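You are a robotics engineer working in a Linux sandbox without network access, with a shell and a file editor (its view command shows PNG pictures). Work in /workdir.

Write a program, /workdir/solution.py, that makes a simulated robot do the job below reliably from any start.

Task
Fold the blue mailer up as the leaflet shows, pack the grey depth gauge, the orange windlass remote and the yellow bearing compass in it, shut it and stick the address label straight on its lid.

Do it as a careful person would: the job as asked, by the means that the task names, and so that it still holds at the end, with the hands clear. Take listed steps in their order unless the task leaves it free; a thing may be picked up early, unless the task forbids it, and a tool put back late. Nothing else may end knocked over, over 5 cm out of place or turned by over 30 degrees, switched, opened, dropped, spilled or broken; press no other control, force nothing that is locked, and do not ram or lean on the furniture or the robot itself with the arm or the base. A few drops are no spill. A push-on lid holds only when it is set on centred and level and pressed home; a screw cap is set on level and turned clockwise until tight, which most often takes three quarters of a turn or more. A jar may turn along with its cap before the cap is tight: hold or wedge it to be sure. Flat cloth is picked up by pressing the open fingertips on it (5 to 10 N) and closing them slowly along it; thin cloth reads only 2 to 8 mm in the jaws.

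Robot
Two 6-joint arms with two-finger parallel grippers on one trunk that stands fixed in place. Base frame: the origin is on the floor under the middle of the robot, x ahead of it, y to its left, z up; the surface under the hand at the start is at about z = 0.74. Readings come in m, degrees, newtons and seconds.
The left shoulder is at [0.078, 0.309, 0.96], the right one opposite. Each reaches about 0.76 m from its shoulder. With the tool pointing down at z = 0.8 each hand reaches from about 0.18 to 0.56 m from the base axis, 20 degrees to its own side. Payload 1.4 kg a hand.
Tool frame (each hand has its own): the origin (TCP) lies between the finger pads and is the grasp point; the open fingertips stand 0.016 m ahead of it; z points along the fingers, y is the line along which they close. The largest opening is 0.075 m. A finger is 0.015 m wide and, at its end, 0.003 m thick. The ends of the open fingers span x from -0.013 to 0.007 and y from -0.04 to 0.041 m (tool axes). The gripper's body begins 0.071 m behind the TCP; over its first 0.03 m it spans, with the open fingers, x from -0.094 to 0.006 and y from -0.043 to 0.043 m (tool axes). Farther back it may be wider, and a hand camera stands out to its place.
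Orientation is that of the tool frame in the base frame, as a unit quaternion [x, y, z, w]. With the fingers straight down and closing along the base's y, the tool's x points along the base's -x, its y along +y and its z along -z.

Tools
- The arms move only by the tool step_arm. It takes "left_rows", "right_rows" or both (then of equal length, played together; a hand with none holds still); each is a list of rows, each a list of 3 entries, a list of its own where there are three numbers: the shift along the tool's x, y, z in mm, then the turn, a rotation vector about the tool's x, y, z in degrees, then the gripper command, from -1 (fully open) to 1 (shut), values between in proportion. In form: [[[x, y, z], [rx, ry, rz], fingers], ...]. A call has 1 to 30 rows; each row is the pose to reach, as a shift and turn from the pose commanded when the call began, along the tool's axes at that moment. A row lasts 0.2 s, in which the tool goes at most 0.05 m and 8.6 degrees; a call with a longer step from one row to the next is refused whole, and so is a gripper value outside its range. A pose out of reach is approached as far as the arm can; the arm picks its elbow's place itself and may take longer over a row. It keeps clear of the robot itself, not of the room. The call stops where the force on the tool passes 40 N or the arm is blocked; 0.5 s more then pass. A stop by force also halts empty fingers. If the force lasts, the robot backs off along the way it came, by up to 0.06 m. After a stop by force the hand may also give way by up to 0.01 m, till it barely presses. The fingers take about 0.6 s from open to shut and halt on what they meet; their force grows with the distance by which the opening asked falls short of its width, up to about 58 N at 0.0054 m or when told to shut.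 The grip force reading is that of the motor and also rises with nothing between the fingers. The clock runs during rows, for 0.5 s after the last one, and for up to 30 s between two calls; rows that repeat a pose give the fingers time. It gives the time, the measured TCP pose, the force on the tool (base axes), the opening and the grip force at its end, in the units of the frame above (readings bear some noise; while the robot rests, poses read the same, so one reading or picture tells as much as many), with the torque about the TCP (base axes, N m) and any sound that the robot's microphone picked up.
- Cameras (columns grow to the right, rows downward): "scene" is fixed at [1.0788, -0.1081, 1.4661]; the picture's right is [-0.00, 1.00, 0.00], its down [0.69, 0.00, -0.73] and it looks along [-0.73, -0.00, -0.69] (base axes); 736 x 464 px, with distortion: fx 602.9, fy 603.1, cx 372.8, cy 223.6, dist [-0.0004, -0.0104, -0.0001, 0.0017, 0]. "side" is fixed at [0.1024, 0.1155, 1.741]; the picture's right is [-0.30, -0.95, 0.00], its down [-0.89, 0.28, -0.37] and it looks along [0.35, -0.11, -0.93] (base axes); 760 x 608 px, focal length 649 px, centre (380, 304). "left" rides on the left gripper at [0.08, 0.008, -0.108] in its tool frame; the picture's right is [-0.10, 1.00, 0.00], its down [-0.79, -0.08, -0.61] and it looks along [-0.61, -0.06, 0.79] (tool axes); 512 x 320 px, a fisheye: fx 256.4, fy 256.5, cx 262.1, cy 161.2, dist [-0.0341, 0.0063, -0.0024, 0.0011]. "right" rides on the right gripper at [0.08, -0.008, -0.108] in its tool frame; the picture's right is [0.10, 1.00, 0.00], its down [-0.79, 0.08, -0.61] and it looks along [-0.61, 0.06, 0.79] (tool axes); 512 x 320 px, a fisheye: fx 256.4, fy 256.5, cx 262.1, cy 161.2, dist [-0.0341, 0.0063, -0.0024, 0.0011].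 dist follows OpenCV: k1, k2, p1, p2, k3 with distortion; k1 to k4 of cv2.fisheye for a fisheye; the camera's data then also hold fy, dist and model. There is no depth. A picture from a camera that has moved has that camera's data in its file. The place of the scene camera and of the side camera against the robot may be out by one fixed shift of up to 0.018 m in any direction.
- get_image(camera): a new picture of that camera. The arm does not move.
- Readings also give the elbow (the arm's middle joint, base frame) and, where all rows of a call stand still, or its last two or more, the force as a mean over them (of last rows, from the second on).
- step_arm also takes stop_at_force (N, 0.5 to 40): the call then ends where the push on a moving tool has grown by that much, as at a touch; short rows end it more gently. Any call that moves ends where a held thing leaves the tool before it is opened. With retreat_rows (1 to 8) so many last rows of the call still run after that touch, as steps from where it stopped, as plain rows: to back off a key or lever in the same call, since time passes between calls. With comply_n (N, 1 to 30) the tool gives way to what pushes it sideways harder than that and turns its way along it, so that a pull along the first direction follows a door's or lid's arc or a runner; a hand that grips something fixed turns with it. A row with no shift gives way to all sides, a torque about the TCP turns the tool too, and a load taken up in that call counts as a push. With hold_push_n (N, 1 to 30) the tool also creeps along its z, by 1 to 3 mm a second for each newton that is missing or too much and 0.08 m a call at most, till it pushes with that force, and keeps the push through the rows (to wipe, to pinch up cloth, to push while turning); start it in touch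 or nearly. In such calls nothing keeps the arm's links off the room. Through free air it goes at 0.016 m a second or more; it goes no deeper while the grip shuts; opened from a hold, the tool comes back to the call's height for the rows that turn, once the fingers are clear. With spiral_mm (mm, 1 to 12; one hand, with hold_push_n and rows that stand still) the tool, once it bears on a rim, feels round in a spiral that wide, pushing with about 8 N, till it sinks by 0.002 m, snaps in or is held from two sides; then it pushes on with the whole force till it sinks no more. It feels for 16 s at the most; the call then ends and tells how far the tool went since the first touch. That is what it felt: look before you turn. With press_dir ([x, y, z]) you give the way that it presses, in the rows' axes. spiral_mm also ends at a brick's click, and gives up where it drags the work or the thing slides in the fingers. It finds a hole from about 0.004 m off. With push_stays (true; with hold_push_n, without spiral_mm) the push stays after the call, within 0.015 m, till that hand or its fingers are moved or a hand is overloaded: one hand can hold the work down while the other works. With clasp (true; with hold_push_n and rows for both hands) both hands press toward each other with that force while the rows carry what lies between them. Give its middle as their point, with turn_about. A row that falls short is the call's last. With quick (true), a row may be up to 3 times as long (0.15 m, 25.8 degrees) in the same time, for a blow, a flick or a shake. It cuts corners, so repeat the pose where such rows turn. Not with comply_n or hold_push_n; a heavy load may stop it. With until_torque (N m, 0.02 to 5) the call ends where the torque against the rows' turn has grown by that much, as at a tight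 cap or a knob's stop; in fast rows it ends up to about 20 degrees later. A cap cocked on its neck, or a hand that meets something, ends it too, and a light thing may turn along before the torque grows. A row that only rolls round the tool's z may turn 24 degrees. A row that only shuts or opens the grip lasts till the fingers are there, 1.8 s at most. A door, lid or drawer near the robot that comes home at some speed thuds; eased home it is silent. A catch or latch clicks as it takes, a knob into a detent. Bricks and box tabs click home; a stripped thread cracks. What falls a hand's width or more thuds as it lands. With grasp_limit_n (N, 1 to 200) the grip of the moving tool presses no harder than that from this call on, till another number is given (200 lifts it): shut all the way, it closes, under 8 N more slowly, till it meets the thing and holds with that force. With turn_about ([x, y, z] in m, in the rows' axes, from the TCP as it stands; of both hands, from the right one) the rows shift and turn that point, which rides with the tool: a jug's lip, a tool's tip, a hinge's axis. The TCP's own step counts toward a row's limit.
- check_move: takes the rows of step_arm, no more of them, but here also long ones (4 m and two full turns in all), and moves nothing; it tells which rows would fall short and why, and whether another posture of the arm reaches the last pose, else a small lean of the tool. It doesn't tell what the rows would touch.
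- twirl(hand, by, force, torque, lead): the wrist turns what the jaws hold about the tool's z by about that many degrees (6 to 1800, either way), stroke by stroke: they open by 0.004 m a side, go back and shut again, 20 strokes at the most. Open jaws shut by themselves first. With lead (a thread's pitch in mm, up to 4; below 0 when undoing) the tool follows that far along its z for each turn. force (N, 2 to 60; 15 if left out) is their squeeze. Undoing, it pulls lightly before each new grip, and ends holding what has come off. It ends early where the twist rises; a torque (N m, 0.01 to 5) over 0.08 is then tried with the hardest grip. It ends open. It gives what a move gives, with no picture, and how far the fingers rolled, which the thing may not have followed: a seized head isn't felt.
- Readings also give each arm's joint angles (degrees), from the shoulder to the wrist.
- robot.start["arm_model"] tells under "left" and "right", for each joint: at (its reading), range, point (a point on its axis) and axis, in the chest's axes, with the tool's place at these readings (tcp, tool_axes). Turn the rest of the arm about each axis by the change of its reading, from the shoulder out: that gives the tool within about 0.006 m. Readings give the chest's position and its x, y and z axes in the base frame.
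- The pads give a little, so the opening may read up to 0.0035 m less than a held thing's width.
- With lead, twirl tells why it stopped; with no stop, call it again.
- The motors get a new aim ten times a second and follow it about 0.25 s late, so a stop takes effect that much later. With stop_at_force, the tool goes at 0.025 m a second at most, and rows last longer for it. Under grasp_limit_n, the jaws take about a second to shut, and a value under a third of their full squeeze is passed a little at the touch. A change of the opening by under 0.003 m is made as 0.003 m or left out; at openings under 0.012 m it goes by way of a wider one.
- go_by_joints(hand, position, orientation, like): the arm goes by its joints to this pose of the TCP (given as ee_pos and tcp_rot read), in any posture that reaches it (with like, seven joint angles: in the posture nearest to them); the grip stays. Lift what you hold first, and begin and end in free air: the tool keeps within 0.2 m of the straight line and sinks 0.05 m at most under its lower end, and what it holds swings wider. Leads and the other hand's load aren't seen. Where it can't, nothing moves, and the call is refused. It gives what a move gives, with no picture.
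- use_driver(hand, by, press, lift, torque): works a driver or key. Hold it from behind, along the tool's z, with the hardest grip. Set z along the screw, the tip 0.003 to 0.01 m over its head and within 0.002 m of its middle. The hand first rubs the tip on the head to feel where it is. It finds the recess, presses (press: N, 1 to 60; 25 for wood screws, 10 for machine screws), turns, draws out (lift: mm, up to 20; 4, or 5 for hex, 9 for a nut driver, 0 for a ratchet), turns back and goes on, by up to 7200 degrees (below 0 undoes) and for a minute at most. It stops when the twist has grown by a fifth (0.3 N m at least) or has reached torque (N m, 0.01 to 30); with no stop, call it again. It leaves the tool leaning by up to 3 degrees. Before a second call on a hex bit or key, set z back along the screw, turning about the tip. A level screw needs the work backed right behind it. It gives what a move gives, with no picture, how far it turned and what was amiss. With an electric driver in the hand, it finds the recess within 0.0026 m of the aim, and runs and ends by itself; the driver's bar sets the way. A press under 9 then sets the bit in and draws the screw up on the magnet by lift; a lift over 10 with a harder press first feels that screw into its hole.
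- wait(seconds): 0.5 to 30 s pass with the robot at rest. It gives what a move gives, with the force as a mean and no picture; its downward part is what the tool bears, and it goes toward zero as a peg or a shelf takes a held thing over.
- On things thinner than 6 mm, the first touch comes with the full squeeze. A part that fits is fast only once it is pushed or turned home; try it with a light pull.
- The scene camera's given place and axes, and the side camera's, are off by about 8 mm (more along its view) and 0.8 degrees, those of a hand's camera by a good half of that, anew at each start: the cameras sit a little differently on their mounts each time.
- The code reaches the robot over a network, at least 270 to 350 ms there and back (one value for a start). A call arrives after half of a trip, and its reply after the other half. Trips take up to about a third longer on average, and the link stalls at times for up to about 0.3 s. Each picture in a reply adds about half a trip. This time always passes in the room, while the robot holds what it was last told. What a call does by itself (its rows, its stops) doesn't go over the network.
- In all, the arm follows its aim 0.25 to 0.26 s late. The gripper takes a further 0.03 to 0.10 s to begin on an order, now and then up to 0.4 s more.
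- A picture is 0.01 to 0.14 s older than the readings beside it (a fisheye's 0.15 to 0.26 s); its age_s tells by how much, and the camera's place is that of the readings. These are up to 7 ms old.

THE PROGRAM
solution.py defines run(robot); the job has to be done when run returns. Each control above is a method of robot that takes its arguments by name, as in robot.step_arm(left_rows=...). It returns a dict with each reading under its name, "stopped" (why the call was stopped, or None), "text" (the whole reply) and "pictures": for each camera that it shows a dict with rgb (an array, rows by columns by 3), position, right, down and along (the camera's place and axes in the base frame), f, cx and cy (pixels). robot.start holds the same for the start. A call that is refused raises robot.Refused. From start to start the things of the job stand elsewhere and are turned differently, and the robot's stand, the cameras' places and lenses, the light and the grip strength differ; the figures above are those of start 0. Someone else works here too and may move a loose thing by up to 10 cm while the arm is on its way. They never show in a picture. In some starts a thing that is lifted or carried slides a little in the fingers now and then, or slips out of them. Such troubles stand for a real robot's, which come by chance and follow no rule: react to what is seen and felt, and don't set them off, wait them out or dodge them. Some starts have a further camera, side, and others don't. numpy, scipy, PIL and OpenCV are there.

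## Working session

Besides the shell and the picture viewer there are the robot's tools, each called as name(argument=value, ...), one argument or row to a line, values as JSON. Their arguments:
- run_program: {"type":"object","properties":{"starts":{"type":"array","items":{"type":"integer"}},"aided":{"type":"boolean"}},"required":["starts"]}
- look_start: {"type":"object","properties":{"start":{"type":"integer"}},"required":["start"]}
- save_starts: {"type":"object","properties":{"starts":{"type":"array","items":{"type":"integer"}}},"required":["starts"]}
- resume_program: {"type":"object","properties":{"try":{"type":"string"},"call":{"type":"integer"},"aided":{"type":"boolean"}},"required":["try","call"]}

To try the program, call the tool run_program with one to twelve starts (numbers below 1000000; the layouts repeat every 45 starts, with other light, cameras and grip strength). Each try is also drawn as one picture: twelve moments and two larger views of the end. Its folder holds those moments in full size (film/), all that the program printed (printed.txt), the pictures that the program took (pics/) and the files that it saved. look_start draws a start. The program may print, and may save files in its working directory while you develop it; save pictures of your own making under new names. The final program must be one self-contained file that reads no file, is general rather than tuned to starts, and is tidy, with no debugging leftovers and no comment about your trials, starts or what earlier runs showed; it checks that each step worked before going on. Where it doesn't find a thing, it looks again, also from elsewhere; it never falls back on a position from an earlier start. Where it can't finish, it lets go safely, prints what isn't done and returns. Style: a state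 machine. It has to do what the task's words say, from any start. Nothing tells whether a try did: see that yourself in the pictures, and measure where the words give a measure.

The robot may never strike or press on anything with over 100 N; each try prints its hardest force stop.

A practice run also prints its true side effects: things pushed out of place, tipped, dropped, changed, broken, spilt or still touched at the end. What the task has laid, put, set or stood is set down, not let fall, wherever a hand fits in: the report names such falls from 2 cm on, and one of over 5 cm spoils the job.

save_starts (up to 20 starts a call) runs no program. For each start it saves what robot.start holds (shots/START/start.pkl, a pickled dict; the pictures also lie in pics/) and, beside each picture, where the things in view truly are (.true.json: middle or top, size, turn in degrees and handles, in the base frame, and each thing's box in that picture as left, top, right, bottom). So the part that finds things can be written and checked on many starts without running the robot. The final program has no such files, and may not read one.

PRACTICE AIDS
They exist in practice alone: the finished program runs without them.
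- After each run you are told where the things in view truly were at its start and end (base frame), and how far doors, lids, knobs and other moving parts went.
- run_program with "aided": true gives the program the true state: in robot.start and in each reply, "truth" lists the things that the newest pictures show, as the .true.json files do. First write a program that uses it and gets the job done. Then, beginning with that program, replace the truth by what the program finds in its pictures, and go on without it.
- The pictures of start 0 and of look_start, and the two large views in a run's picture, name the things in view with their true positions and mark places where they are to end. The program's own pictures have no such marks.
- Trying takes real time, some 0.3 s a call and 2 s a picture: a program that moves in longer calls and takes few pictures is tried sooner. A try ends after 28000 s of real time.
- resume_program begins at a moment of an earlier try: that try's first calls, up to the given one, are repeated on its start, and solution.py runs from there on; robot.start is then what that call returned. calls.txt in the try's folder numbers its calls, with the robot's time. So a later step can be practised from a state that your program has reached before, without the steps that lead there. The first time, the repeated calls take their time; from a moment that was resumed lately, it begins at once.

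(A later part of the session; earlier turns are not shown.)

```bash
cd /workdir/dev; cat p57_pack.py p58_label.py x_dev.py dry.py e40.py
```

```text
# ---------------------------------------------------------------- ways to handle the items

SLOTS = dict(zip(ITEMS, ((0.012, 0.051), (0.006, -0.002), (0.008, -0.056))))


def item_balls(shape):
    """An item as balls in its own frame."""
    (length, width), radius = shape.half - 0.011, 0.012
    return np.array([(x, y, shape.height / 2, radius) for x in np.linspace(-length, length, 4) for y in (-width, 0, width)])


def item_grip(shape, along, lean, flip):
    """The tool's pose in the frame of an item that it holds across its width."""
    return tool_at(leaning(90 - 90 * sign(flip), 0, lean), vector(along, 0, 0.0055), vector(corner(lean), 0, TIP))


def take(mailer, shape, place, grip, askew, tilt):
    """Takes an item up; the jaws may come down askew, and then turn it as they shut."""
    width, middle = 2 * shape.half[1], np.array([0, 0, shape.height / 2])
    slant = np.radians(askew) * (shape.turns > 1)
    chord = width / np.cos(slant) + 0.014 * abs(np.tan(slant))
    opening = np.minimum(chord + 0.016, OPEN)
    pose = place @ frame(turn(Z, askew)) @ hinge(middle, X, tilt) @ grip
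    return Manoeuvre(
        margins=[(OPEN - chord) / 0.008], liking=-(slant / 0.6) ** 2 - (tilt / 15) ** 2,
        hover=[Step(backed_off(pose, 0.04), opening, card=mailer)], enter=[Step(pose, opening, card=mailer)],
        shut=[Step(pose, width, told=0)] * 2,
        lift=[Step(shift(0, 0, 0.01) @ pose, width, told=0), Step(backed_off(shift(0, 0, 0.015) @ pose, 0.03), width, card=mailer, told=0)])


def rake(mailer, shape, place, heading, length, opening, flip, yaw, *leans):
    """Pushes or pulls an item along a heading of its own; fingertips that are spread keep it from turning."""
    rotation = leaning(90 - 90 * sign(flip) + yaw, *leans)
    rim = (FINGER_RIM + np.sign(FINGER_RIM) * Y * opening / 2 - (0, 0, TIP)) @ np.swapaxes(rotation, -1, -2)
    rise = 0.006 - rim[..., 2].min(-1)
    ahead = np.where(rim[..., 2] + rise[..., None] < shape.height + 0.002, rim[..., 0], -1).max(-1)
    behind = ahead + size(turn(Z, heading)[:2, 0] * shape.half)

    def step(on, up=0.0):
        return Step(place @ frame(turn(Z, heading)) @ tool_at(rotation, vector(on - behind, 0, rise + up)), opening, card=mailer)

    return Manoeuvre(liking=-0.4 * rotation[..., 2, 2], hover=[step(-0.005, 0.022)], enter=[step(-0.005)],
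                     work=[step(share * length) for share in (0, 0.5, 1)], leave=[step(length - 0.004, up) for up in (0, 0.03)])


def lay(mailer, shape, place, grip, cant, drop=0.09):
    """Lowers an item to its place, canted about its length, and lets it go."""
    width = 2 * shape.half[1]
    pose = place @ hinge(vector(0, -sign(cant) * shape.half[1], 0), X, cant) @ grip
    free = shift(*(mailer.place[:3, 0] * -0.005)) @ pose
    return Manoeuvre(
        liking=-(cant / 20) ** 2, hover=[Step(shift(0, 0, drop) @ free, width, card=mailer, told=0)],
        lower=[Step(shift(0, 0, up) @ free, width, card=mailer, told=0) for up in (0.05, 0.025)]
        + [Step(shift(0, 0, 0.006) @ pose, width, told=0), Step(pose, width, -2 * Z, told=0)],
        leave=[Step(pose, width + 0.005, card=mailer)] * 2
        + [Step(shift(0, 0, up) @ free, width + 0.005, card=mailer) for up in (0.035, 0.08)])


def fetching(fetch, bring):
    """A manoeuvre at a loose thing and one at the mailer, as one."""
    for step in fetch.steps:
        step.loose = True
    return Manoeuvre(list(fetch.margins) + list(bring.margins), fetch.liking + bring.liking, **fetch.parts,
                     **{'then ' + part: steps for part, steps in bring.parts.items()})


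# ---------------------------------------------------------------- ways to handle the label

LABEL_SPOT, LABEL_HOLD, LABEL_DROOP = (0.0, -0.02, 0.0703), -0.035, 6
LABEL_BALLS = vector([0, 0.03, 0.03], [0, -0.02, 0.02], 0, 0.015)


def label_grip(across, askew, pitch, flip):
    """The tool's pose in the label's frame when it holds the end that stands out from the feeder."""
    rotation = turn(Y, pitch) @ turn(Z, askew) @ turn(Y, -90) @ leaning(90 * sign(flip))
    return tool_at(rotation, vector(LABEL_HOLD, across, 0), (0.001, 0, TIP))


def label_point(pitch):
    """Pitches the label's far end down about the line where it is held."""
    return hinge(vector(LABEL_HOLD, 0, 0), Y, pitch)


def peel(mailer, place, across, askew, pitch, flip):
    """Takes the label by its free end and peels it off the feeder."""
    pose, gap = place @ label_grip(across, askew, pitch, flip), 0.02
    margins = [(0.031 - abs(across)) / 0.005, (0.04 + across * np.sign(askew) - 0.03 * abs(np.sin(np.radians(askew)))) / 0.03]
    lift = [place @ shift(0.1 * length, 0, 0.45 * length) @ inverse(place) @ pose for length in (0.02, 0.05, 0.08)]
    return Manoeuvre(
        margins=margins, hover=[Step(place @ shift(-0.03, 0, 0.03 * np.tan(np.radians(pitch))) @ inverse(place) @ pose, gap, card=mailer)],
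        enter=[Step(pose, gap, card=mailer)], shut=[Step(pose, 0)] * 2,
        lift=[Step(up, 0) for up in lift] + [Step(shift(0, 0, 0.035) @ lift[-1], 0, card=mailer)])


def label_held(across, askew, pitch, flip):
    """The tool's pose in the frame of the label once that is off the feeder and lies in the plane of the jaws."""
    return label_point(-pitch) @ label_grip(across, askew, pitch, flip)


def apply_label(mailer, grip, about, slope):
    """Lays the held label on the lid, far end first, and draws the finger out from under it."""
    spot = mailer.place @ frame(turn(Z, 90 + 90 * sign(about)), LABEL_SPOT)

    def step(share, up, opening=0.0, back=0.0, touch=('lid',)):
        rise, length = np.radians(share * slope), LABEL.half[0] - LABEL_HOLD
        pose = spot @ shift(length * (1 - np.cos(rise)), 0, length * np.sin(rise) + up) @ label_point(slope) @ grip
        return Step(backed_off(pose, back), opening, card=mailer, touch=touch)

    return Manoeuvre(
        liking=-((slope - 15) / 40) ** 2, hover=[step(1, 0.02, touch=())],
        lower=[step(1, 0.003), step(0.7, 0.003), step(0.4, 0.003), step(0, 0.004)],
        leave=[step(0, 0.007, 0.008), step(0, 0.001, 0.008, 0.025), step(0, 0.02, 0.008, 0.035, ())])


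def dab(mailer, place, flip, lean):
    """Presses a label that lies on the lid down with both fingertips, a finger's width at a time."""
    rotation, opening = leaning(90 + 90 * sign(flip), 0, lean), 0.034

    def step(along, up=0.0, force=0.0, card=None):
        pose = place @ tool_at(rotation, vector(along, 0, up), vector(corner(lean), 0, TIP))
        return Step(pose, opening, -force * Z, card=card, touch=['lid'])

    spots = np.linspace(-0.038, 0.038, 8)
    return Manoeuvre(
        liking=-(lean / 20) ** 2, hover=[step(spots[0], 0.02, card=mailer)],
        work=[s for along in spots for s in (step(along, 0.006), step(along), step(along, 0, 6), step(along, 0, 6),
                                             step(along), step(along, 0.006))],
        leave=[step(spots[-1], 0.006, card=mailer), step(spots[-1], 0.04)])


# ---- development harness
import sys, pickle, glob, os, time, traceback, collections
np.set_printoptions(precision=3,suppress=True,linewidth=200)
SHORT=lambda n:n.replace('blue mailer ','').replace('lid wing','wing').replace('wall top','top').replace(' wall','').replace('lid tuck','tuck').replace('tuck flap','tuck')
ABB=lambda k:k.replace('right ','R').replace('left ','L').replace(' ear','E').replace('front','fr').replace('back','bk')
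class Spy:
    def __init__(s,robot,n=0): s.r=robot; s.n=n; s.truth={}; s.log=[]; s.job=None; s.fresh={}
    def __getattr__(s,k):
        a=getattr(s.r,k)
        if k in('start','Refused') or not callable(a): return a
        def f(**kw):
            try: r=a(**kw)
            finally: s.n+=1
            if k=='get_image':
                for t in r.get('truth') or []: s.truth[t['name']]=t; s.fresh[t['name']]=s.n
                s.log.append(dict(n=s.n,cam=kw['camera'],truth=r.get('truth'),state=freeze(s.job)))
            elif r.get('stopped') or any(w in r.get('text','') for w in('out of reach','sound','click','heard')): P('  !!',s.n,r.get('stopped'),[l[:150] for l in r['text'].split('\n') if not l.startswith(('left_','right_','chest','time','stopped'))])
            return r
        return f
LINES=[]
def P(*a): LINES.append(' '.join(str(x) for x in a))
def freeze(j):
    def plain(o):
        if isinstance(o,dict): return {k:plain(v) for k,v in o.items() if k not in('robot','pictures','truth','arm_model','random','letting_go','step','hoist','taken')}
        if isinstance(o,(list,tuple)): return type(o)(plain(v) for v in o)
        if type(o).__name__=='View': return dict(__cls='View',**{k:v for k,v in o.__dict__.items() if k in('size','focal','centre','fisheye','dist','nominal','camera')})
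        if type(o).__name__ in('Arm','Motion','Eyes','Room','Mailer','Linkage') or o is j: return dict(__cls=type(o).__name__,**plain({k:v for k,v in o.__dict__.items() if not(k=='arms' and o is not j)}))
        if isinstance(o,np.ndarray): return o.copy()
        return o
    return plain(j)
def thaw(d,robot,cls=None):
    def build(o):
        if isinstance(o,dict) and '__cls' in o:
            x=object.__new__((cls or Dev) if o is d else globals()[o['__cls']]); x.__dict__.update({k:build(v) for k,v in o.items() if k!='__cls'}); return x
        if isinstance(o,dict): return {k:build(v) for k,v in o.items()}
        if isinstance(o,(list,tuple)): return type(o)(build(v) for v in o)
        return o.copy() if isinstance(o,np.ndarray) else o
    j=build(d)
    for a in j.arms.values(): a.step=None
    for v in getattr(j.eyes,'last',{}).values(): v.mask=np.zeros(v.size[::-1],np.uint8)
    j.motion.arms=j.eyes.arms=j.arms; j.motion.robot=j.eyes.robot=robot; j.random=np.random.default_rng(1); j.letting_go=None; j.hoist=None
    for k,v in DEFAULTS.items(): j.__dict__.setdefault(k,copy.copy(v))
    return j
DEFAULTS={'put_off':[],'item':None,'cramped':False,'labelled':False,'taken':None}
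def true_folds(j): return {SHORT(t['name']):t['now'] for t in j.motion.robot.truth.values() if 'now' in t}
def brief(F): return ' '.join('%s=%.0f'%(ABB(k),v) for k,v in F.items() if abs(v)>=1.5 and not 88.5<v<91.5 or k in('lid',) and abs(v)>1.5)
def errs(j):
    T=true_folds(j); F=j.motion.robot.fresh
    return ' '.join('%s %.0f/%.0f'%(ABB(k),j.mailer.folds[k],v) for k,v in T.items() if abs(v-j.mailer.folds[k])>2.5 and k.split()[-1] not in('top',) and not(k.split()[0] in j.locked and 'inner' in k))
def tr(j,n):
    t=j.motion.robot.truth.get({'label':'address label'}.get(n,n))
    return '%s yaw %.0f tilt %.0f'%(t['centre'],t['yaw'],t['tilt']) if t else '-'
def sp(p): return '(%.3f %.3f %.0f)'%tuple(p)
class Dev(Job):
    def choose(s,options,hold=None):
        t=time.process_time(); r=super().choose(options,hold)
        P('  choose %.1f'%r[0],r[1].hand[0],r[1].numbers.round(3).tolist(),s.margins(r[1].hand,r[1].build(*r[1].numbers[:,None]))[0].round(1) if r[0]<.7 else '',*(('help %.1f'%r[2].margin,r[2].numbers.round(2).tolist()) if r[2] else ()),'%.0fs'%(time.process_time()-t)); return r
    def station(s,errands):
        t=time.process_time(); r=super().station(errands); P('  station %.1f'%r[0],sp(r[1]),errands[0].hand[0],'%.0fs'%(time.process_time()-t)); return r
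    def plan(s,errand,other=None):
        r=super().plan(errand,other)
        if sys._getframe(1).f_back and sys._getframe(2).f_code.co_name=='rake_item': P('  rake %.1f'%r.margin,np.round(errand.build.args,3).tolist(),r.numbers.round(3).tolist(),s.margins(r.hand,r.build(*r.numbers[:,None]))[0].round(1))
        return r
    def slide(s,spot):
        r=super().slide(spot); P('  slide',r,sp(spot),'->',sp(spot_of(s.mailer.place))); return r
    def look(s,views,*a,**k):
        f=super().look(views,*a,**k); R=k.get('ranges') or {}
        P('  ',s.motion.robot.n,'look',''.join(v.camera[0] for v in views),'q%.2f'%f.quality,sp(spot_of(s.mailer.place)),' '.join('%s=%.0f%s'%(ABB(n),f.mailer.folds[n],'' if f.shows(n) else '?') for n in R),'|',errs(s)); return f
    def sight(s,name,views):
        r=super().sight(name,views); P('  ',s.motion.robot.n,'sight',name.split()[-1],r,'%.2f'%MATCH[0],sp(spot_of(s.places[name])) if r else '',tr(s,name)); return r
    def check_grip(s,shape,views,doubt,sag=np.eye(4)):
        e=s.arms[s.carrier].pose@inverse(s.grip)@sag; r=super().check_grip(shape,views,doubt,sag); d=inverse(e)@MATCH[1] if len(MATCH)>1 else e
        P('  ',s.motion.robot.n,'grip',r,'%.2f'%MATCH[0],(1000*d[:2,3]).round(1),'%.1f'%yaw_of(d),'expected',e[:3,3].round(3),'%.0f'%yaw_of(e),tr(s,s.item or 'label')); return r
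    def grasp(s,hand,steps,*a):
        try: super().grasp(hand,steps,*a)
        finally:
            if steps['shut']: P('  ',s.motion.robot.n,'grasp',hand[0],'%.1f'%(1000*s.arms[hand].opening))
MATCH=[0]; _refine=refine
def refine(*a,**k):
    r=_refine(*a,**k); MATCH[:]=r[::-1]; return r
_wait=Motion.wait
def _spy_wait(s,seconds):
    _wait(s,seconds)
    if seconds>=3 and isinstance(s.robot,Spy) and PEEK:
        j=s.robot.job; j.eyes.view('scene'); T=true_folds(j)
        P('  ',s.robot.n,'held',' '.join('%s=%.1f'%(ABB(n),T.get(n,-99)) for n in j.unsure),' '.join('%s op %.1f lag %.1f F %s'%(h[0],1000*a.opening,1000*apart(a.pose,a.meant)[0],a.force.round()) for h,a in s.arms.items() if a.load.any()))
Motion.wait=_spy_wait; PEEK=True
TRACED={'pinch','roll_side','seat_side','raise_side','shut_lid','lay_item','peel_label','lay_label'}
PEEKED={'seat_side','shut_lid'}
_order=Motion.order; CALLS=[]
def _spy_order(s,tool,**k):
    spy=s.robot; stack=[]; f=sys._getframe(1)
    while f: stack.append(f.f_code.co_name); f=f.f_back
    line=[fr.lineno for fr in traceback.extract_stack() if fr.name in TRACED|{'push_over','crank_over','squeeze_over'}]
    try: _order(s,tool,**k)
    finally:
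        if isinstance(spy,Spy) and spy.job is not None:
            j=spy.job; free=any(w in stack for w in('travel','settle','arrive','approach','recover','verify','prepare'))
            r=dict(n=spy.n,tool=tool,stack=stack[:8],line=line,t=s.reply['time'],stopped=s.reply['stopped'],args={a:b for a,b in k.items() if 'rows' not in a},rows={h:len(k.get(h+'_rows',())) for h in SIDE},
                arms={h:dict(pose=a.pose,meant=a.meant,aim=a.aim.copy(),goal=a.goal.copy(),reading=a.reading.copy(),load=np.array(a.load),force=a.force.copy(),opening=a.opening,grip=a.grip,squeeze=a.squeeze,moment=s.reply.get(h+'_moment')) for h,a in s.arms.items()},
                place=j.mailer.place if j.mailer else None)
            if PEEK and tool=='step_arm' and not free and PEEKED&set(stack):
                reply=spy.r.get_image(camera='scene'); spy.n+=1
                r['truth']=reply.get('truth'); spy.log.append(dict(n=spy.n,cam='scene',truth=r['truth'],state=freeze(j),peek=1))
            CALLS.append(r)
Motion.order=_spy_order
def stored(run,n): return pickle.load(open('/workdir/runs/%s/cp.pkl'%run,'rb'))[n]
def drive(robot,resume=None,until='done',cls=None,patience=99,state=None):
    spy=Spy(robot); cps={}
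    if resume:
        first,d=stored(*resume); spy.n=resume[1]; j=thaw(d,spy,cls); state=state or first
    else: j=(cls or Dev)(spy); state='survey'
    spy.job=j; visits=collections.Counter(); hurt=False; sets=[]; times=[]
    try:
        while state not in('done',until) and visits[state]<min(STATES[state][1],{'lock the walls':12}.get(state,99)) and len(sets)<=patience:
            visits[state]+=1
            try:
                if hurt: j.recover(); hurt=False
                cps[spy.n]=(state,freeze(j)); P('#',spy.n,state,'t%.0f cpu%.0f'%(j.motion.reply['time'],time.process_time()),'|',brief(true_folds(j)))
                state=getattr(j,STATES[state][0].__name__)()
            except Setback as e:
                w=[f.name for f in traceback.extract_tb(e.__traceback__)][1:]; P('  SETBACK',spy.n,e,'/'.join(w)); hurt=True; sets.append('%d %s: %s'%(spy.n,state,str(e)[:70]))
        if not hurt: cps[spy.n]=(state,freeze(j))
    except Exception: P(traceback.format_exc()); print(traceback.format_exc()[-900:])
    finally:
        if type(robot).__name__!='Nobody':
            pickle.dump(cps,open('cp.pkl','wb')); pickle.dump(spy.log,open('log.pkl','wb')); pickle.dump(CALLS,open('calls.pkl','wb')); open('trace.txt','w').write('\n'.join(LINES)+'\n')
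            print('END',state,spy.n,'t%.0f cpu%.0f'%(j.motion.reply['time'],time.process_time()),brief(true_folds(j))); print('\n'.join(sets[:8]))
    return j,state,sets
from lib import *
import multiprocessing as mp, sys
TH=pickle.load(open('things.pkl','rb')); PEEK=False
class Nobody:
    dry=1
    class Refused(Exception): pass
    def __init__(s,i): s.start=start(i)
def order(s,tool,**k):
    s.robot.n+=1; s.reply=dict(s.reply,stopped=None,text='')
    for h,a in s.arms.items():
        if tool=='step_arm' and h+'_rows' in k:
            a.reading=a.goal.copy(); j=s.robot.job
            a.opening=max(a.grip,a.opening if j.carrier==h and a.grip==0 and j.item else 0)
            if k.get('rate')==1.5: s.clicks+=1
Motion.order=order
_play=Motion.play
def play(s,paths,**k):
    _play(s,paths,**k)
    for h,p in paths.items():
        if p[-1].told!=p[-1].opening: s.arms[h].opening=float(p[-1].opening)
    if k.get('grasp_limit_n')==6: s.clicks+=1
Motion.play=play
class F:
    quality=1
    def shows(s,n): return True
class Dry(Dev):
    def survey(j):
        i=j.i=I[0]; T=truth(i); B,m,L,q,c=TH[i]
        j.mailer=Mailer(on_table((*T['blue mailer']['centre'][:2],T['blue mailer']['yaw']+90))); j.eyes.calibrated=True
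        for h in SIDE:
            v=j.eyes.last[h]=View(j.eyes.robot.start['pictures'][h]); v.camera=h; v.nominal=inverse(j.arms[h].nominal.tool(j.arms[h].reading))@v.pose
        j.eyes.view=lambda c:j.eyes.imagine(c,[j.arms[c].pose],0.02)[0] if c in SIDE else None
        if i in(3,16,21): L=frame(np.eye(3),({3:.69,16:.635,21:.635}[i],-.05,TABLE))
        j.note('board',B); j.note('leaflet',L); t=T['address label']; j.note('label',frame(turn(Z,t['yaw']+90),(*t['centre'][:2],FEEDER_TOP)))
        for n in ITEMS: j.note(n,frame(turn(Z,T[n]['yaw']),(*T[n]['centre'][:2],BOARD_TOP)))
        j.wish=vector(0.385,min(B[1,3]-0.34,-0.06),5)
        if len(sys.argv)>3:
            j.mailer=Mailer(on_table((.37,min(B[1,3]-.25,0),0)),{n:90. for n in NAMES[1:] if 'wing' not in n and n not in('lid','tuck')}|{'front':88,'back':88.5,'left top':80,'right top':80,'left inner':100,'right inner':100}); j.locked=list(SIDE); return 'lock the walls'
        return 'crease the flaps'
    def look(j,views,*a,**k): f=F(); f.views=views; return f
    def sight(j,name,views): j.note(name,j.places[name]); return True
    def check_grip(j,*a): return True
    def check_lid(j): j.unsure={}
    def grasp(j,hand,steps,force=25,thinnest=0): Job.grasp(j,hand,steps,force,-1)
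refine=lambda views,shape,place,*a,**k:(place,1)
freeze=lambda j:None
I=[0]; OUT=[None]
def P(*a): LINES.append(' '.join(str(x) for x in a)); print(LINES[-1],file=OUT[0],flush=True)
import lib; lib.P=P; lib.refine=refine; lib.freeze=freeze; lib.PEEK=False
def one(i):
    I[0]=i; LINES.clear(); t=time.process_time(); OUT[0]=open('/workdir/dev/dry/%d.txt'%i,'w')
    j,state,sets=drive(Nobody(i),cls=Dry,until=sys.argv[2] if len(sys.argv)>2 else 'done',patience=5)
    return '%d %s calls %d slides %d cpu %.0f %s'%(i,state,j.motion.robot.n,sum('slide True' in l for l in LINES),time.process_time()-t,sets)
if __name__=='__main__':
    with mp.Pool(2) as pool:
        for r in pool.imap(one,eval(sys.argv[1])): print(r,flush=True)
def run(robot): drive(robot,patience=6)
```

```bash
cd /workdir/dev; cat p40_arm.py; sed -n 1,40p p10_base.py
```

```text
# ---------------------------------------------------------------- moving the arms

STIFFNESS = np.radians([80, 80, 80, 10, 10, 10.0])
FRICTION = np.array([0.16, 0.38, 0.25, 0.24, 0.26, 0.22])
SLACK = np.array([0.15, 0.15, 0.2, 0.25, 0.2, 0.25])
SAG = np.array([0, 0.05, 0.08, 0.45, 0.28, 0])
LINK_MASSES = np.array([0, 1.2, 0.98, 0.47, 0.36, 0.6])
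LINK_CENTRES = np.array([(0, 0, 0), (0, 0, 0.13), (0.12, 0, 0.05), (0.06, 0, 0.05), (0.03, 0, 0), (0.08, 0, 0)])


class Setback(Exception):
    """A step did not go as it should."""


def gravity_torque(frames):
    borne = np.triu(np.ones((6, 6))) * LINK_MASSES
    centres = borne @ carry(frames[..., :6, :, :], LINK_CENTRES)
    twists = joint_twists(frames)
    return -9.81 * (twists[..., 2] * borne.sum(1) + (twists[..., 3:] * cross(centres, Z)).sum(-1))


class Step:
    """A true pose of the tool with its opening, and the force that the point `at` is to exert there.

    `card` is the mailer as it will then be, `touch` names the panels that the fingers may touch, and `told` is the
    opening asked for where it differs from the one expected. A step that is `loose` does not move with the mailer.
    """

    loose = False

    def __init__(self, pose, opening, force=(0, 0, 0), at=None, card=None, touch=(), told=None, moment=(0, 0, 0)):
        self.pose, self.opening, self.force, self.moment = pose, opening, np.asarray(force, float), np.asarray(moment, float)
        self.at = carry(pose, (0, 0, TIP)) if at is None else at
        self.card, self.touch, self.told = card, touch, opening if told is None else told

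    def boosted(self, factor):
        return Step(self.pose, self.opening, self.force * factor, self.at, self.card, self.touch, self.told, self.moment)

    def moved(self, m):
        m = np.eye(4) if self.loose else m
        return Step(m @ self.pose, self.opening, turned(m, self.force), carry(m, self.at), self.card, self.touch, self.told,
                    turned(m, self.moment))

    def yielding(self, frames):
        """How far each joint's aim has to lie beyond its place for the force."""
        return (joint_torques(frames, self.at, self.force) + (joint_twists(frames)[..., 3:] * self.moment[..., None, :]).sum(-1)) / STIFFNESS


class Arm:
    """One arm: what it was last told, and how its readings relate to where it truly is."""

    def __init__(self, hand, reading):
        self.hand = hand
        self.nominal, self.true = Linkage(hand), Linkage(hand)
        self.read(reading)
        self.aim, self.grip = self.reading.copy(), self.opening
        self.errors = np.array([np.zeros(6), SAG])
        self.mount = np.eye(4)
        self.seen, self.trim, self.heading, self.load, self.bias = np.zeros((5, 6))
        self.goal, self.step, self.adrift = self.reading.copy(), None, False

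    def read(self, reading):
        self.reading = self.nominal.solve(pose_of(self.hand, reading))[0]
        self.opening = reading[self.hand + '_opening']
        self.squeeze = reading[self.hand + '_grasp_force']
        self.force = np.array(reading[self.hand + '_ft_force'])

    def error(self, q):
        """How far the joints truly are from these readings: by a fixed amount, and by the weight on each."""
        return self.errors[0] + self.errors[1] * gravity_torque(self.nominal.frames(q)) + self.seen

    def joints_at(self, q):
        return q + self.error(q)

    def reading_at(self, joints):
        return joints - self.error(joints - self.errors[0])

    @property
    def joints(self):
        return self.joints_at(self.reading)

    @property
    def pose(self):
        return self.true.tool(self.joints)

    @property
    def meant(self):
        """The true pose that the arm was last sent to."""
        return self.true.tool(self.joints_at(self.goal))

    def row(self, goal, load, opening):
        """The aim that brings the joints to goal against their friction and a load."""
        self.heading = np.where(abs(goal - self.goal) > 0.02, np.sign(goal - self.goal), self.heading)
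        self.goal, self.load = goal, load
        return np.clip(goal + load + self.trim + FRICTION * self.heading, JOINT_LOW + 0.3, JOINT_HIGH - 0.3), opening

    def resync(self):
        self.aim, self.goal = self.reading.copy(), self.reading.copy()
        self.heading, self.load = np.zeros((2, 6))
        self.adrift = True


class Motion:
    """Plays steps on the robot and keeps both arms' state."""

    def __init__(self, robot):
        self.robot, self.reply, self.clicks = robot, robot.start, 0
        self.arms = {hand: Arm(hand, robot.start) for hand in SIDE}

    def order(self, tool, **arguments):
        try:
            self.reply = reply = getattr(self.robot, tool)(**arguments)
        except self.robot.Refused as refusal:
            for hand in SIDE:
                if hand + '_rows' in arguments:
                    self.arms[hand].resync()
            raise Setback(f'a move was refused: {refusal}')
        self.clicks += sum(line.count('click') for line in reply['text'].splitlines() if line.startswith('heard'))
        for arm in self.arms.values():
            arm.read(reply)

    def wait(self, seconds):
        self.order('wait', seconds=seconds)

    def anchor(self, hand):
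        """In free air: tells the robot outright where the arm is to be, so that both count their moves from there."""
        arm = self.arms[hand]
        arm.resync()
        pose = arm.nominal.tool(arm.aim)
        with contextlib.suppress(Setback):
            self.order('go_by_joints', hand=hand, position=pose[:3, 3].tolist(), like=self.reply[hand + '_joint angles'],
                       orientation=Rotation.from_matrix(pose[:3, :3]).as_quat().tolist())
            arm.trim, arm.adrift = np.zeros(6), False

    def rows_for(self, paths, speed, rate):
        """The rows for each hand, and for each row the number of the step that it leads to."""
        rows, numbers, shares = {hand: [] for hand in paths}, [], np.linspace(0, 1, 5)[:, None]
        for k in range(max(len(path) for path in paths.values())):
            legs, count = {}, 1
            for hand, path in paths.items():
                arm, step = self.arms[hand], path[min(k, len(path) - 1)]
                joints = arm.true.solve(step.pose)[0]
                goal, load = arm.reading_at(joints), step.yielding(arm.true.frames(joints))
                arm.bias = arm.bias * load.any()
                load = load + arm.bias
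                legs[hand] = (arm.goal, goal, arm.load, load, step.told)
                for extra, most, most_turn in ((0, speed, rate), (1, 0.035, 6.5)):
                    poses = arm.nominal.tool((arm.goal + extra * arm.load) * (1 - shares) + (goal + extra * load) * shares)
                    way, angle = 4 * np.max(apart(poses[:-1], poses[1:]), axis=1)
                    count = max(count, math.ceil(max(way / most, angle / most_turn) - 0.01))
            for hand, (a, b, load_a, load_b, opening) in legs.items():
                for t in np.arange(1, count + 1) / count:
                    rows[hand].append(self.arms[hand].row(a + t * (b - a), load_a + t * (load_b - load_a), opening))
            numbers += [k] * count
        return rows, numbers

    def play(self, paths, speed=0.03, rate=6.5, slips=0, **options):
        """Goes through the steps of one or both hands.

        speed (m) and rate (degrees) are the most for one row; slips is how often a hold may be lost on the way.
        """
        rows, numbers = self.rows_for(paths, speed, rate)
        for k in range(0, len(numbers), 30):
            call = {}
            for hand, aims in rows.items():
                arm = self.arms[hand]
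                back = inverse(arm.nominal.tool(arm.aim))
                moves = [(back @ arm.nominal.tool(q), opening) for q, opening in aims[k:k + 30]]
                call[hand + '_rows'] = [[(m[:3, 3] * 1000).tolist(), np.degrees(rotvec(m[:3, :3])).tolist(),
                                         float(np.clip(1 - 2 * opening / OPEN, -1, 1))] for m, opening in moves]
                arm.aim, arm.grip = aims[k:k + 30][-1]
            self.order('step_arm', **call, **options)
            if self.reply['stopped'] or 'out of reach' in self.reply['text']:
                holds = {hand: [arm.step] for hand, arm in self.arms.items() if hand not in paths and arm.load.any()}
                for hand in SIDE if self.reply['stopped'] else paths:
                    self.arms[hand].resync()
                slip = re.search(r'row (\d+).*left the tool', self.reply['stopped'] or '')
                if slip and slips:
                    rest = {hand: path[min(numbers[k + int(slip[1]) - 1], len(path) - 1):] for hand, path in paths.items()}
                    return self.play(rest | holds, speed, rate, slips - 1, **options)
                raise Setback(self.reply['stopped'] or 'the arm fell short of a pose')
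        for hand, path in paths.items():
            self.arms[hand].step = path[-1]

    def move(self, hand, steps, **options):
        self.play({hand: steps if isinstance(steps, list) else [steps]}, **options)

    def bear(self, hand, steps, boost=1.0, **options):
        """Goes through steps that push on something, with as much more or less force as it takes to keep up."""
        arm = self.arms[hand]
        for step in steps:
            self.move(hand, step.boosted(boost), **options)
            if size(step.force) > 0.5:
                torques = joint_torques(arm.true.frames(arm.joints), step.at, step.force)
                lack = torques @ (arm.goal - arm.reading) / (torques @ (torques / STIFFNESS))
                boost = float(np.clip(boost + 0.5 * lack, 0.3, 2.2))
        return boost

    def follow(self, paths, within=0.0015, **options):
        """Goes through the steps one by one, and makes up for what the first hand lags behind them."""
        arm = self.arms[next(iter(paths))]
        for steps in zip(*paths.values()):
            for attempt in range(3):
                self.play({name: [step] for name, step in zip(paths, steps)}, **options)
                if size(carry(arm.pose, (0, 0, TIP)) - carry(arm.meant, (0, 0, TIP))) < within:
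                    break
                arm.bias = np.clip(arm.bias + 0.7 * (arm.goal - arm.reading), -3, 3)

    def settle(self, hands, within=0.0012):
        """In free air: takes up what the joints still lack of their goal."""
        for attempt in range(3):
            paths = {}
            for hand in hands:
                arm = self.arms[hand]
                pose, (way, angle) = arm.meant, apart(arm.pose, arm.meant)
                lack = arm.goal - arm.reading
                if abs(lack).max() > 4:
                    arm.resync()
                    paths[hand] = [Step(pose, arm.grip)]
                elif way > within or angle > 0.6:
                    arm.trim = np.clip(arm.trim + 0.8 * lack, -2, 2)
                    arm.goal = np.where(abs(lack) > 0.08, arm.reading, arm.goal)
                    paths[hand] = [Step(pose, arm.grip)]
            if not paths:
                return
            self.play(paths)
import contextlib
import copy
import functools
import math
import re

import cv2
import numpy as np
from scipy.optimize import least_squares
from scipy.spatial.transform import Rotation


# ---------------------------------------------------------------- rigid motions
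# Most of these also take stacks of vectors, angles or frames.

X, Y, Z = np.eye(3)


def vector(*parts):
    return np.stack(np.broadcast_arrays(*parts), -1).astype(float)


def scaled(v, factor):
    return v * np.asarray(factor, float)[..., None]


def size(v):
    return np.sqrt(np.einsum('...i,...i', v, v))


def unit(v):
    return scaled(v, 1 / np.maximum(size(v), 1e-12))


def cross(a, b):
    a, b = np.asarray(a, float), np.asarray(b, float)
    return a[..., [1, 2, 0]] * b[..., [2, 0, 1]] - a[..., [2, 0, 1]] * b[..., [1, 2, 0]]


def turn(axis, degrees):
```

```bash
cd /workdir/dev; cat p44_things.py; sed -n 1,99p p25_view.py
```

```text
# ---------------------------------------------------------------- the things on the table

GROUND, GREYS = ('wood', 'green', 'blue'), ('grey', 'dark', 'white')
BOARD_TOP, FEEDER_TOP = TABLE + 0.009, TABLE + 0.075


def rounded(length, width, radius, middle=0.0):
    """The outline of a rectangle with round corners, its length along x."""
    return np.array([(middle + sx * (length / 2 - radius) + radius * math.cos(a), sy * (width / 2 - radius) + radius * math.sin(a))
                     for k, (sx, sy) in enumerate(((1, 1), (-1, 1), (-1, -1), (1, -1)))
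                     for a in np.radians(90 * k + np.linspace(5, 85, 5))])


class Shape:
    """How a thing looks: outlines that have its own shades, within others (or a rim) that have the other shades.

    sheen names the shades that its edge may also have, where it gleams or blurs into the ground.
    """

    def __init__(self, outlines, height, own, other=GROUND, around=None, turns=180, sheen=()):
        self.outlines, self.height, self.own, self.other, self.around, self.turns = outlines, height, own, other, around, turns
        self.half, self.sheen = abs(np.vstack(outlines)).max(0), sheen

    def patterns(self, yaw, cell):
        half = int((size(np.vstack(self.around or self.outlines)).max() + 0.026) / cell)
        inner, outer = np.zeros((2, 2 * half + 1, 2 * half + 1), np.uint8)
        for image, outlines in ((inner, self.outlines), (outer, self.around or ())):
            for outline in outlines:
                corners = (outline @ turn(Z, yaw)[:2, :2].T / cell + half)[:, ::-1]
                cv2.fillPoly(image, [(8 * corners).round().astype(np.int32)], 1, shift=3)
        if not self.around:
            outer = cv2.dilate(inner, np.ones((9, 9), np.uint8))
        outer &= 1 - inner
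        return np.float32(inner / inner.sum()), np.float32(-(outer / outer.sum()))

    def rim(self, count=48):
        """Evenly spaced points of the first outline, and its normals there."""
        loop = np.vstack([self.outlines[0], self.outlines[0][:1]])
        way = np.r_[0, np.cumsum(size(np.diff(loop, axis=0)))]
        points, ahead = (vector(*(np.interp(np.arange(count) * way[-1] / count + on, way, c) for c in loop.T), 0)
                         for on in (0, 1e-4))
        return points, unit(cross(ahead - points, Z))


FEEDER = (0.039, 0.118, 0.12)
BLANK = Shape([panel[3] for panel in PANELS.values()], 0, ['blue'], ['wood', 'green', 'teal', 'orange', 'yellow'], turns=360)
BOARD = Shape([rounded(0.28, 0.16, 0.002)], 0, ['green'], ['wood', 'blue'])
LABEL = Shape([rounded(0.09, 0.07, 0.001)], 0, ['white'], ['dark'], [rounded(*FEEDER[1:], 0.002, FEEDER[0])], 360)
LEAFLET = Shape([rounded(0.03, 0.42, 0.001, 0.015)], 0, GREYS, around=[rounded(0.055, 0.48, 0.001, 0.0025)], turns=360)
LEAFLET_BOX = frame(turn(Y, 28)) @ shift(0.1, 0, 0.14)
ITEMS = {'grey depth gauge': Shape([rounded(0.075, 0.052, 0.006)], 0.018, GREYS),
         'orange windlass remote': Shape([rounded(0.1, 0.042, 0.006)], 0.018, ['orange'], sheen=['wood']),
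         'yellow bearing compass': Shape([rounded(0.056, 0.056, 0.028)], 0.019, ['yellow'], turns=1, sheen=['wood', 'white'])}


def search(views, shape, level, cell=0.004, step=10, region=(-0.15, 1.0, -0.85, 0.8), yaws=None):
    """The place where the views best show a shape that stands at a level, and how well."""
    xs, ys = np.arange(*region[:2], cell), np.arange(*region[2:], cell)
    maps = np.array([view.from_above(view.evidence(shape.own, shape.other), level + shape.height / 2, xs, ys)
                     for view in views])
    evidence, best = (maps.sum(0) / np.maximum(abs(maps).sum(0), 1)).astype(np.float32), (-np.inf,)
    for yaw in range(*(yaws or (0, shape.turns)), step):
        inner, outer = (np.maximum(cv2.matchTemplate(np.pad(evidence, len(pattern) // 2), pattern, cv2.TM_CCORR), 0)
                        for pattern in shape.patterns(yaw, cell))
        _, score, _, (j, i) = cv2.minMaxLoc(inner * outer)
        best = max(best, (math.sqrt(score), yaw, xs[i], ys[j]))
    return frame(turn(Z, best[1]), (best[2], best[3], level)), best[0]


def outline_match(views, shape, places, other=None, card=None):
    """How well the views show the shape's silhouette at each of the places, up to 1; card is what may hide it."""
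    points, normals = shape.rim()
    places, middle = places[:, None], np.median(places, 0)
    total, count = 0, 0
    for view in views:
        eye = carry(inverse(frame(middle[:3, :3], middle[:3, 3])), view.eye)
        edge = points + scaled(Z, shape.height * (((eye - points) * normals).sum(1) < 0))
        seen = view.shows(view.project(carry(middle, edge))) & ~view.hidden(carry(middle, edge))
        if card is not None:
            seen &= first_hits(card, view.eye, carry(middle, edge + 0.004 * normals + 0.004 * Z))[0] > 0.995
        if seen.any():
            image = view.evidence([*shape.own, *shape.sheen], other or shape.other)
            for out in (0.001, 0.0025, 0.004):
                inner, outer = (view.sample(image, view.project(carry(places, (edge + way * normals)[seen])))
                                for way in (-out, out))
                total, count = total + (inner - outer).sum(1), count + 2 * seen.sum()
    return total / max(count, 100) + np.zeros(len(places))


def refine(views, shape, place, doubt, random, **options):
    """The best place within doubt (m along x, m along y, degrees) of the given one, and its match."""
    def places(tries):
        return place @ frame(turn(Z, tries[..., 2] * (shape.turns > 1)), tries * (1, 1, 0))

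    best, match = optimise(lambda tries: outline_match(views, shape, places(tries), **options),
                           -np.array(doubt), doubt, random, 150, 7)
    return places(best), match


# ---------------------------------------------------------------- pictures

COLOURS = {'wood': (0.27, -0.3), 'green': (-0.31, -0.13), 'blue': (-0.4, 0.35), 'teal': (-0.7, 0.12),
           'orange': (0.66, -0.76), 'yellow': (0.17, -1.1), 'grey': (-0.03, -0.02)}
SHADES = list(COLOURS) + ['dark', 'white', 'unseen']


class View:
    """A picture, its lens and the place of its camera."""

    def __init__(self, picture):
        self.rgb = np.asarray(picture['rgb'])
        self.size = np.array(self.rgb.shape[1::-1])
        self.focal = np.array([picture['f'], picture.get('fy') or picture['f']], float)
        self.centre = np.array([picture['cx'], picture['cy']], float)
        self.fisheye = picture.get('model') == 'fisheye'
        self.dist = np.zeros(5) if picture.get('dist') is None else np.array(picture['dist'], float)
        u, _, vt = np.linalg.svd(np.array([picture['right'], picture['down'], picture['along']], float).T)
        self.pose = frame(u @ vt, picture['position'])
        self.slack = np.zeros((6, 0))
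        self.robot = np.zeros((0, 4))
        self.mask = np.zeros(self.rgb.shape[:2], np.uint8)
        self.smooth = cv2.GaussianBlur(self.rgb.astype(np.float32), (0, 0), 0.7)
        red, green, blue = np.moveaxis(self.smooth, 2, 0)
        self.blueness = (blue - red) / (blue + red + 20)
        self.light = np.log(red + green + blue + 30)
        self.shades = None

    @property
    def eye(self):
        return self.pose[:3, 3]

    def lens(self, local):
        """Pixels of points that are given in the camera's own frame."""
        x, y, z = np.moveaxis(local, -1, 0)
        k = self.dist
        if self.fisheye:
            r = np.hypot(x, y) + 1e-12
            t = np.minimum(np.arctan2(r, z), 1.6)
            s = t * (1 + t ** 2 * (k[0] + t ** 2 * (k[1] + t ** 2 * (k[2] + t ** 2 * k[3])))) / r
            x, y = x * s, y * s
        else:
            x, y = x / np.maximum(z, 0.01), y / np.maximum(z, 0.01)
            r2 = np.minimum(x * x + y * y, 1.0)
            s = 1 + r2 * (k[0] + r2 * (k[1] + r2 * k[4]))
            x, y = (x * s + 2 * k[2] * x * y + k[3] * (r2 + 2 * x * x),
                    y * s + 2 * k[3] * x * y + k[2] * (r2 + 2 * y * y))
        return np.stack([x, y], -1) * self.focal + self.centre

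    def project(self, points):
        return self.lens((np.asarray(points, float) - self.eye) @ self.pose[:3, :3])

    def shows(self, pixels, margin=3):
        inside = ((pixels > margin) & (pixels < self.size - 1 - margin)).all(-1)
        x, y = np.moveaxis(np.clip(pixels, 0, self.size - 1).round().astype(int), -1, 0)
        return inside & (self.mask[y, x] == 0)

    def sample(self, image, pixels):
        pixels = pixels.astype(np.float32)
        return cv2.remap(image, pixels[..., 0], pixels[..., 1], cv2.INTER_LINEAR, borderMode=cv2.BORDER_REPLICATE)

    def hidden(self, points):
        """Whether the robot's arms or base stand between the camera and these points."""
        rays = points - self.eye
        length = np.linalg.norm(rays, axis=1)
        rays = rays / length[:, None]
        balls = self.robot[:, :3] - self.eye
        along = rays @ balls.T
        miss = (balls ** 2).sum(1) - along ** 2
        blocked = ((miss < self.robot[:, 3] ** 2) & (along > 0) & (along < length[:, None])).any(1)
        ends = (np.array([BASE[0] - BASE[1], BASE[0] + BASE[1]]) - self.eye)[:, None] / (rays + 1e-12)
        enter, leave = ends.min(0).max(1), ends.max(0).min(1)
        return blocked | ((enter < leave) & (enter > 0) & (enter < length))

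    def classify(self):
        """For each pixel the index of its shade; COLOURS holds the logarithms of red and of blue over green."""
        tint = np.log((self.smooth[..., ::2] + 8) / (self.smooth[..., 1:2] + 8))
        shades = np.argmin([size(tint - colour) for colour in COLOURS.values()], 0)
        grey, level = shades == SHADES.index('grey'), self.smooth.mean(2)
        shades[grey & (level < 125)], shades[grey & (level > 180)] = SHADES.index('dark'), SHADES.index('white')
        unseen, local = self.mask.copy(), (self.robot[:, :3] - self.eye) @ self.pose[:3, :3]
        for centre, radius in zip(local, self.robot[:, 3]):
            if centre[2] > radius:
                cv2.circle(unseen, self.lens(centre).round().astype(int), int(self.focal[0] * radius / size(centre)), 1, -1)
        return np.where(unseen, SHADES.index('unseen'), shades)

    def evidence(self, own, other):
        """For each pixel: 1 where it has one of the own shades, -1 where it has one of the other ones, else 0."""
        if self.shades is None:
            self.shades = self.classify()
        return np.array([-1 if shade in other else shade in own for shade in SHADES], np.float32)[self.shades]

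    def from_above(self, image, height, xs, ys):
        """The image as it lies on a level plane; 0 where the view does not show the plane."""
        grid = vector(xs[:, None], ys, height)
        pixels = self.project(grid)
        return self.sample(image, pixels) * (self.shows(pixels) & ((grid - self.eye) @ self.pose[:3, 2] > 0.02))
```

```bash
cd /workdir/dev; cat p56_lid.py; grep -n "def bear_down" -A32 p55_flap.py; grep -n "def wall_grip" -A25 p55_flap.py
```

```text
# ---------------------------------------------------------------- ways to close the lid

TUCK_LEVER = 0.044


def squeeze(states, name, along, out, lean, cant, flip):
    """Folds a wing far over with one fingertip while the other finger lies behind the lid."""
    flip, touch, base = sign(flip), [name, 'lid'], Flap(states[0].folded({name: 0}), name)
    local = turn(Y, cant) @ turn(Z, lean) @ turn(Y, 90) @ leaning(90 * flip)
    lead = 0.0005 - 0.0055 * np.tanh(local[..., 0, 0] * 20)

    def step(state, clear=0.0, wider=0.0):
        flap, angle = Flap(state, name), state.folds[name]
        contact = flap.point(along, out, -CARD / 2 - clear)
        height = (contact - base.frame[:3, 3]) @ base.axes[:, 2]
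        opening = np.maximum((height + CARD / 2 + 0.002) / abs(local[..., 2, 1]) - 0.003 * (angle < 90), 0.006) + wider
        side = flip * (opening / 2 + 0.003 * (angle < 90) - wider / 2)
        pose = tool_at(base.axes @ local, contact, vector(lead, side, TIP))
        force = state.efforts[name] * flap.moment / out * math.sin(math.radians(angle)) * (clear == 0)
        return Step(pose, opening, scaled(-base.axes[:, 0], force), contact, state, touch)

    first, last = states[0], states[-1]
    free = step(last, 0.001, 0.014)
    return Manoeuvre(
        margins=[(Flap(first, name).inside(along, out) - 0.008) / 0.005], liking=-(cant / 40) ** 2,
        hover=[step(first, 0.022)], enter=[step(first, 0.005)], fold=[step(state) for state in states[1:-1]],
        leave=[step(last), free, Step(backed_off(free.pose, 0.06), free.opening, card=last, touch=touch)])


def shut(mailer, along, reach, first_tilt, lean, flip):
    """One fingertip on the tuck tips the lid over. With the other one on the lid, reach from its front, it then bends
    the tuck in and leads it behind the front wall, and that other one presses the lid home."""
    flip, rest, start, touch = sign(flip), mailer.folds['tuck'], mailer.folds['lid'], ['tuck', 'lid']
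    over = np.clip(start + 1, 50, 56)
    states = bending(mailer, {'lid': np.clip(start + 0.5, 20, 56), 'tuck': rest + 9}, {'lid': over, 'tuck': rest + 15},
                     *({'lid': min(over + k, 56), 'tuck': max(angle, rest + 16)} for k, angle in enumerate((76, 88, 98, 107, 115), 1)),
                     {'lid': 59}, {'lid': 63, 'tuck': 114}, {'lid': 67, 'tuck': 111})
    count = sum(state.folds['tuck'] < rest + 15.5 for state in states)

    def tips(state, clear=0.0):
        lid = Flap(state, 'lid')
        return Flap(state, 'tuck').point(along, TUCK_LEVER, -CARD / 2 - clear), lid.point(along, lid.length - reach, -CARD / 2 - clear)

    def jaws(state):
        chord = np.subtract(*tips(state)) @ mailer.place[:3, :3]
        return np.degrees(np.arctan2(-chord[..., 2], -chord[..., 0])), size(chord)

    def held(tilt, opening, point, finger):
        rotation = mailer.place[:3, :3] @ turn(Y, -tilt) @ leaning(90 * flip, 0, lean)
        return tool_at(rotation, point, vector(corner(lean), finger * flip * (opening / 2 + 0.0005), TIP))

    def tipping(state, clear=0.0):
        share = (state.folds['lid'] - start) / (over - start) if start < 40 else 1
        tilt, opening = jaws(states[count - 1] if start < 40 else state)
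        contact, opening = tips(state, clear + 0.002 * (1 - share))[0], 0.02 + share * (opening - 0.02)
        force = 2.0 * (clear == 0) * Flap(state, 'tuck').axes[:, 2]
        return Step(held(first_tilt + share * (tilt - 3 - first_tilt), opening, contact, 1), opening, force, contact, state, touch)

    def leading(state):
        (front, rear), (tilt, opening), lid, tuck = tips(state), jaws(state), Flap(state, 'lid'), Flap(state, 'tuck')
        bend = 0.9 * state.efforts['tuck'] * tuck.moment / TUCK_LEVER * tuck.axes[:, 2]
        closing = cross(front - lid.point(along, 0), bend) @ -lid.axes[:, 1]
        bear = scaled(lid.axes[:, 2], np.maximum(state.efforts['lid'] * lid.moment - closing, 0) / (lid.length - reach))
        return Step(held(tilt, opening, front, 1), opening, bend + bear, front, state, touch, opening - 0.0005, cross(rear - front, bear))

    def pressing(angle, tilt, opening, force, clear=0.0):
        state = mailer.folded({'lid': angle, 'tuck': 176 - 0.95 * angle})
        contact = tips(state, clear)[1]
        return Step(held(tilt, opening, contact, -1), opening, force * Flap(state, 'lid').axes[:, 2], contact, state, touch)

    tilt, opening = jaws(states[-1])
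    return Manoeuvre(
        liking=-(lean / 60) ** 2 - (along / 0.05) ** 2 - (first_tilt / 60) ** 2 - ((reach - 0.035) / 0.03) ** 2, snug=0.3,
        hover=[tipping(mailer, 0.02)], enter=[tipping(mailer, 0.004)], tip=[tipping(state) for state in states[:count]],
        lead=[leading(state) for state in states[count:]],
        press=[pressing(68, tilt - 8, opening + 0.008, 3), pressing(70, 18, 0.066, 3), pressing(80, 10, 0.07, 4), pressing(91, 4, 0.07, 5)],
        leave=[pressing(90, 4, 0.07, 0, clear) for clear in (0.003, 0.035)])


def press_home(mailer, along, *angles):
    """Presses a lid down with the shut fingers, its tuck being already behind the front wall."""
    def step(angle, force=0.0, clear=0.0):
        state = mailer.folded({'lid': angle, 'tuck': 176 - 0.95 * angle})
        lid = Flap(state, 'lid')
        contact = lid.point(along, lid.length - 0.025, -CARD / 2 - clear)
        return Step(tool_at(leaning(*angles), contact), 0, -force * Z, contact, state, ['lid', 'tuck'])

    start = mailer.folds['lid']
    return Manoeuvre(
        liking=-leaning(*angles)[..., 2, 2] - (along / 0.05) ** 2, hover=[step(start, 0, 0.02)],
        press=[step(start, 0, 0.002)] + [step(angle, 7) for angle in np.linspace(start, 91, 4)],
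        leave=[step(90, 0, 0.003), step(90, 0, 0.035)])


def backstop(states, along, *angles):
    """Stands the shut fingers on the table, snug against the back wall, so that the mailer cannot be pushed away."""
    rotation = leaning(*angles)
    rim = (FINGER_RIM - (0, 0, TIP)) @ np.swapaxes(rotation, -1, -2)
    rise = -rim[..., 2].min(-1)
    ahead = np.where(rim[..., 2] + rise[..., None] < 0.072, -rim[..., 0], -1).max(-1)

    def step(back=0.0, up=0.0, snug=0.0, down=0.0, card=None):
        pose = states[0].place @ tool_at(rotation, vector(0.063 + ahead + back, along, rise + up))
        return Step(pose, 0, -down * Z - snug * states[0].place[:3, 0], card=card, touch=['back'])

    return Manoeuvre(
        margins=[(0.022 - ahead) / 0.012], liking=rotation[..., 2, 2] * -0.5 - 20 * ahead,
        hover=[step(0.012, 0.025, card=states[0])], enter=[step(0.004, 0.004), step(0, 0.003, 1), step(0, 0.003, 1)], shut=[],
        work=[step(0, 0, 1.2, 15, state) for state in states], leave=[step(), step(0.012, 0.03, card=states[-1])])
266:def bear_down(states, pushes, press, u, v, yaw, lean, opening):
267-    """Holds the mailer down with both fingertips on one of the panels that lie flat through all the states.
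268-
269-    Only the friction under the fingertips keeps the worker's pushes from swivelling the mailer about them.
270-    """
271-    flat = np.all([state.frames()[:, 2, 2] > 0.99 for state in states], 0)
272-    panels = [name for name in ('floor', 'back', 'lid', 'left outer', 'right outer') if flat[NAMES.index(name)]]
273-    pose = states[0].place @ tool_at(leaning(yaw, 0, lean), vector(u, v, CARD), vector(corner(lean), 0, TIP))
274-    across = scaled(turned(turn(Z, yaw), Y)[..., :2], opening / 2 + 0.002)
275-    tips = vector(u, v) + np.array([across, -across])
276-    inside = np.max([depth_inside(name, tips).min(0) for name in panels], 0)
277-    swivel = np.max([abs(cross(step.at - pose[..., :3, 3], step.force)[..., 2] + step.moment[2])
278-                     for step in pushes if step.force[2] > -0.7 * size(step.force)], 0, initial=0)
279-    return Manoeuvre(
280-        margins=[(inside - 0.003) / 0.006, 2 - 2 * swivel / (TABLE_FRICTION * press * opening / 2)], liking=-0.1 * (abs(v) > 0.1),
281-        hover=[Step(shift(0, 0, 0.025) @ pose, opening, card=states[0])], enter=[Step(pose, opening)], shut=[],
282-        work=[Step(pose, opening, -press * Z, card=state, touch=panels) for state in states],
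283-        leave=[Step(pose, opening), Step(shift(0, 0, 0.025) @ pose, opening, card=states[-1])])
284-
285-
286-def wall_grip(states, side, press, along, depth, lean, flip):
287-    """Takes the mailer by a finished wall, and carries it or holds it down through the states."""
288-    first, last = states[0], states[-1]
289-    if side == 'front':
290-        touch, thick, yaw, spot = [side], CARD, 0, vector(-0.0625, along, 0.07 - depth)
291-    else:
292-        touch = wall_parts(side) + ears_of(side)
293-        thick, yaw, spot = 0.0095, 90, vector(along, SIDE[side] * 0.1, 0.07 - depth)
294-    held = tool_at(leaning(yaw + 90 * sign(flip), 0, lean), spot)
295-
296-    def step(card, opening=thick, told=0, up=0.0, down=0.0):
297-        return Step(card.place @ shift(0, 0, up) @ held, opening, -down * Z, None, card, touch, told)
298-
286:def wall_grip(states, side, press, along, depth, lean, flip):
287-    """Takes the mailer by a finished wall, and carries it or holds it down through the states."""
288-    first, last = states[0], states[-1]
289-    if side == 'front':
290-        touch, thick, yaw, spot = [side], CARD, 0, vector(-0.0625, along, 0.07 - depth)
291-    else:
292-        touch = wall_parts(side) + ears_of(side)
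293-        thick, yaw, spot = 0.0095, 90, vector(along, SIDE[side] * 0.1, 0.07 - depth)
294-    held = tool_at(leaning(yaw + 90 * sign(flip), 0, lean), spot)
295-
296-    def step(card, opening=thick, told=0, up=0.0, down=0.0):
297-        return Step(card.place @ shift(0, 0, up) @ held, opening, -down * Z, None, card, touch, told)
298-
299-    return Manoeuvre(
300-        liking=-(lean / 60) ** 2,
301-        hover=[step(first, 0.03, 0.03, depth + 0.02)], enter=[step(first, 0.03, 0.03)], shut=[step(first)] * 2,
302-        work=[step(state, down=press) for state in states],
303-        leave=[step(last), step(last, 0.03, 0.03), step(last, 0.03, 0.03), step(last, 0.03, 0.03, depth + 0.02)])
304-
305-
306-def stroke(mailer, name, crease, top, end, press, *grip, gap=0.022):
307-    """Cranks a crease to top degrees by a flap, and eases it back to end."""
308-    states = bending(mailer, {crease: top}, {crease: end})
309-    count = 1 + int(np.argmax([state.folds[crease] for state in states]))
310-    return crank(mailer, name, [crease], states[:count], states[count:], press, *grip, gap=gap)
```

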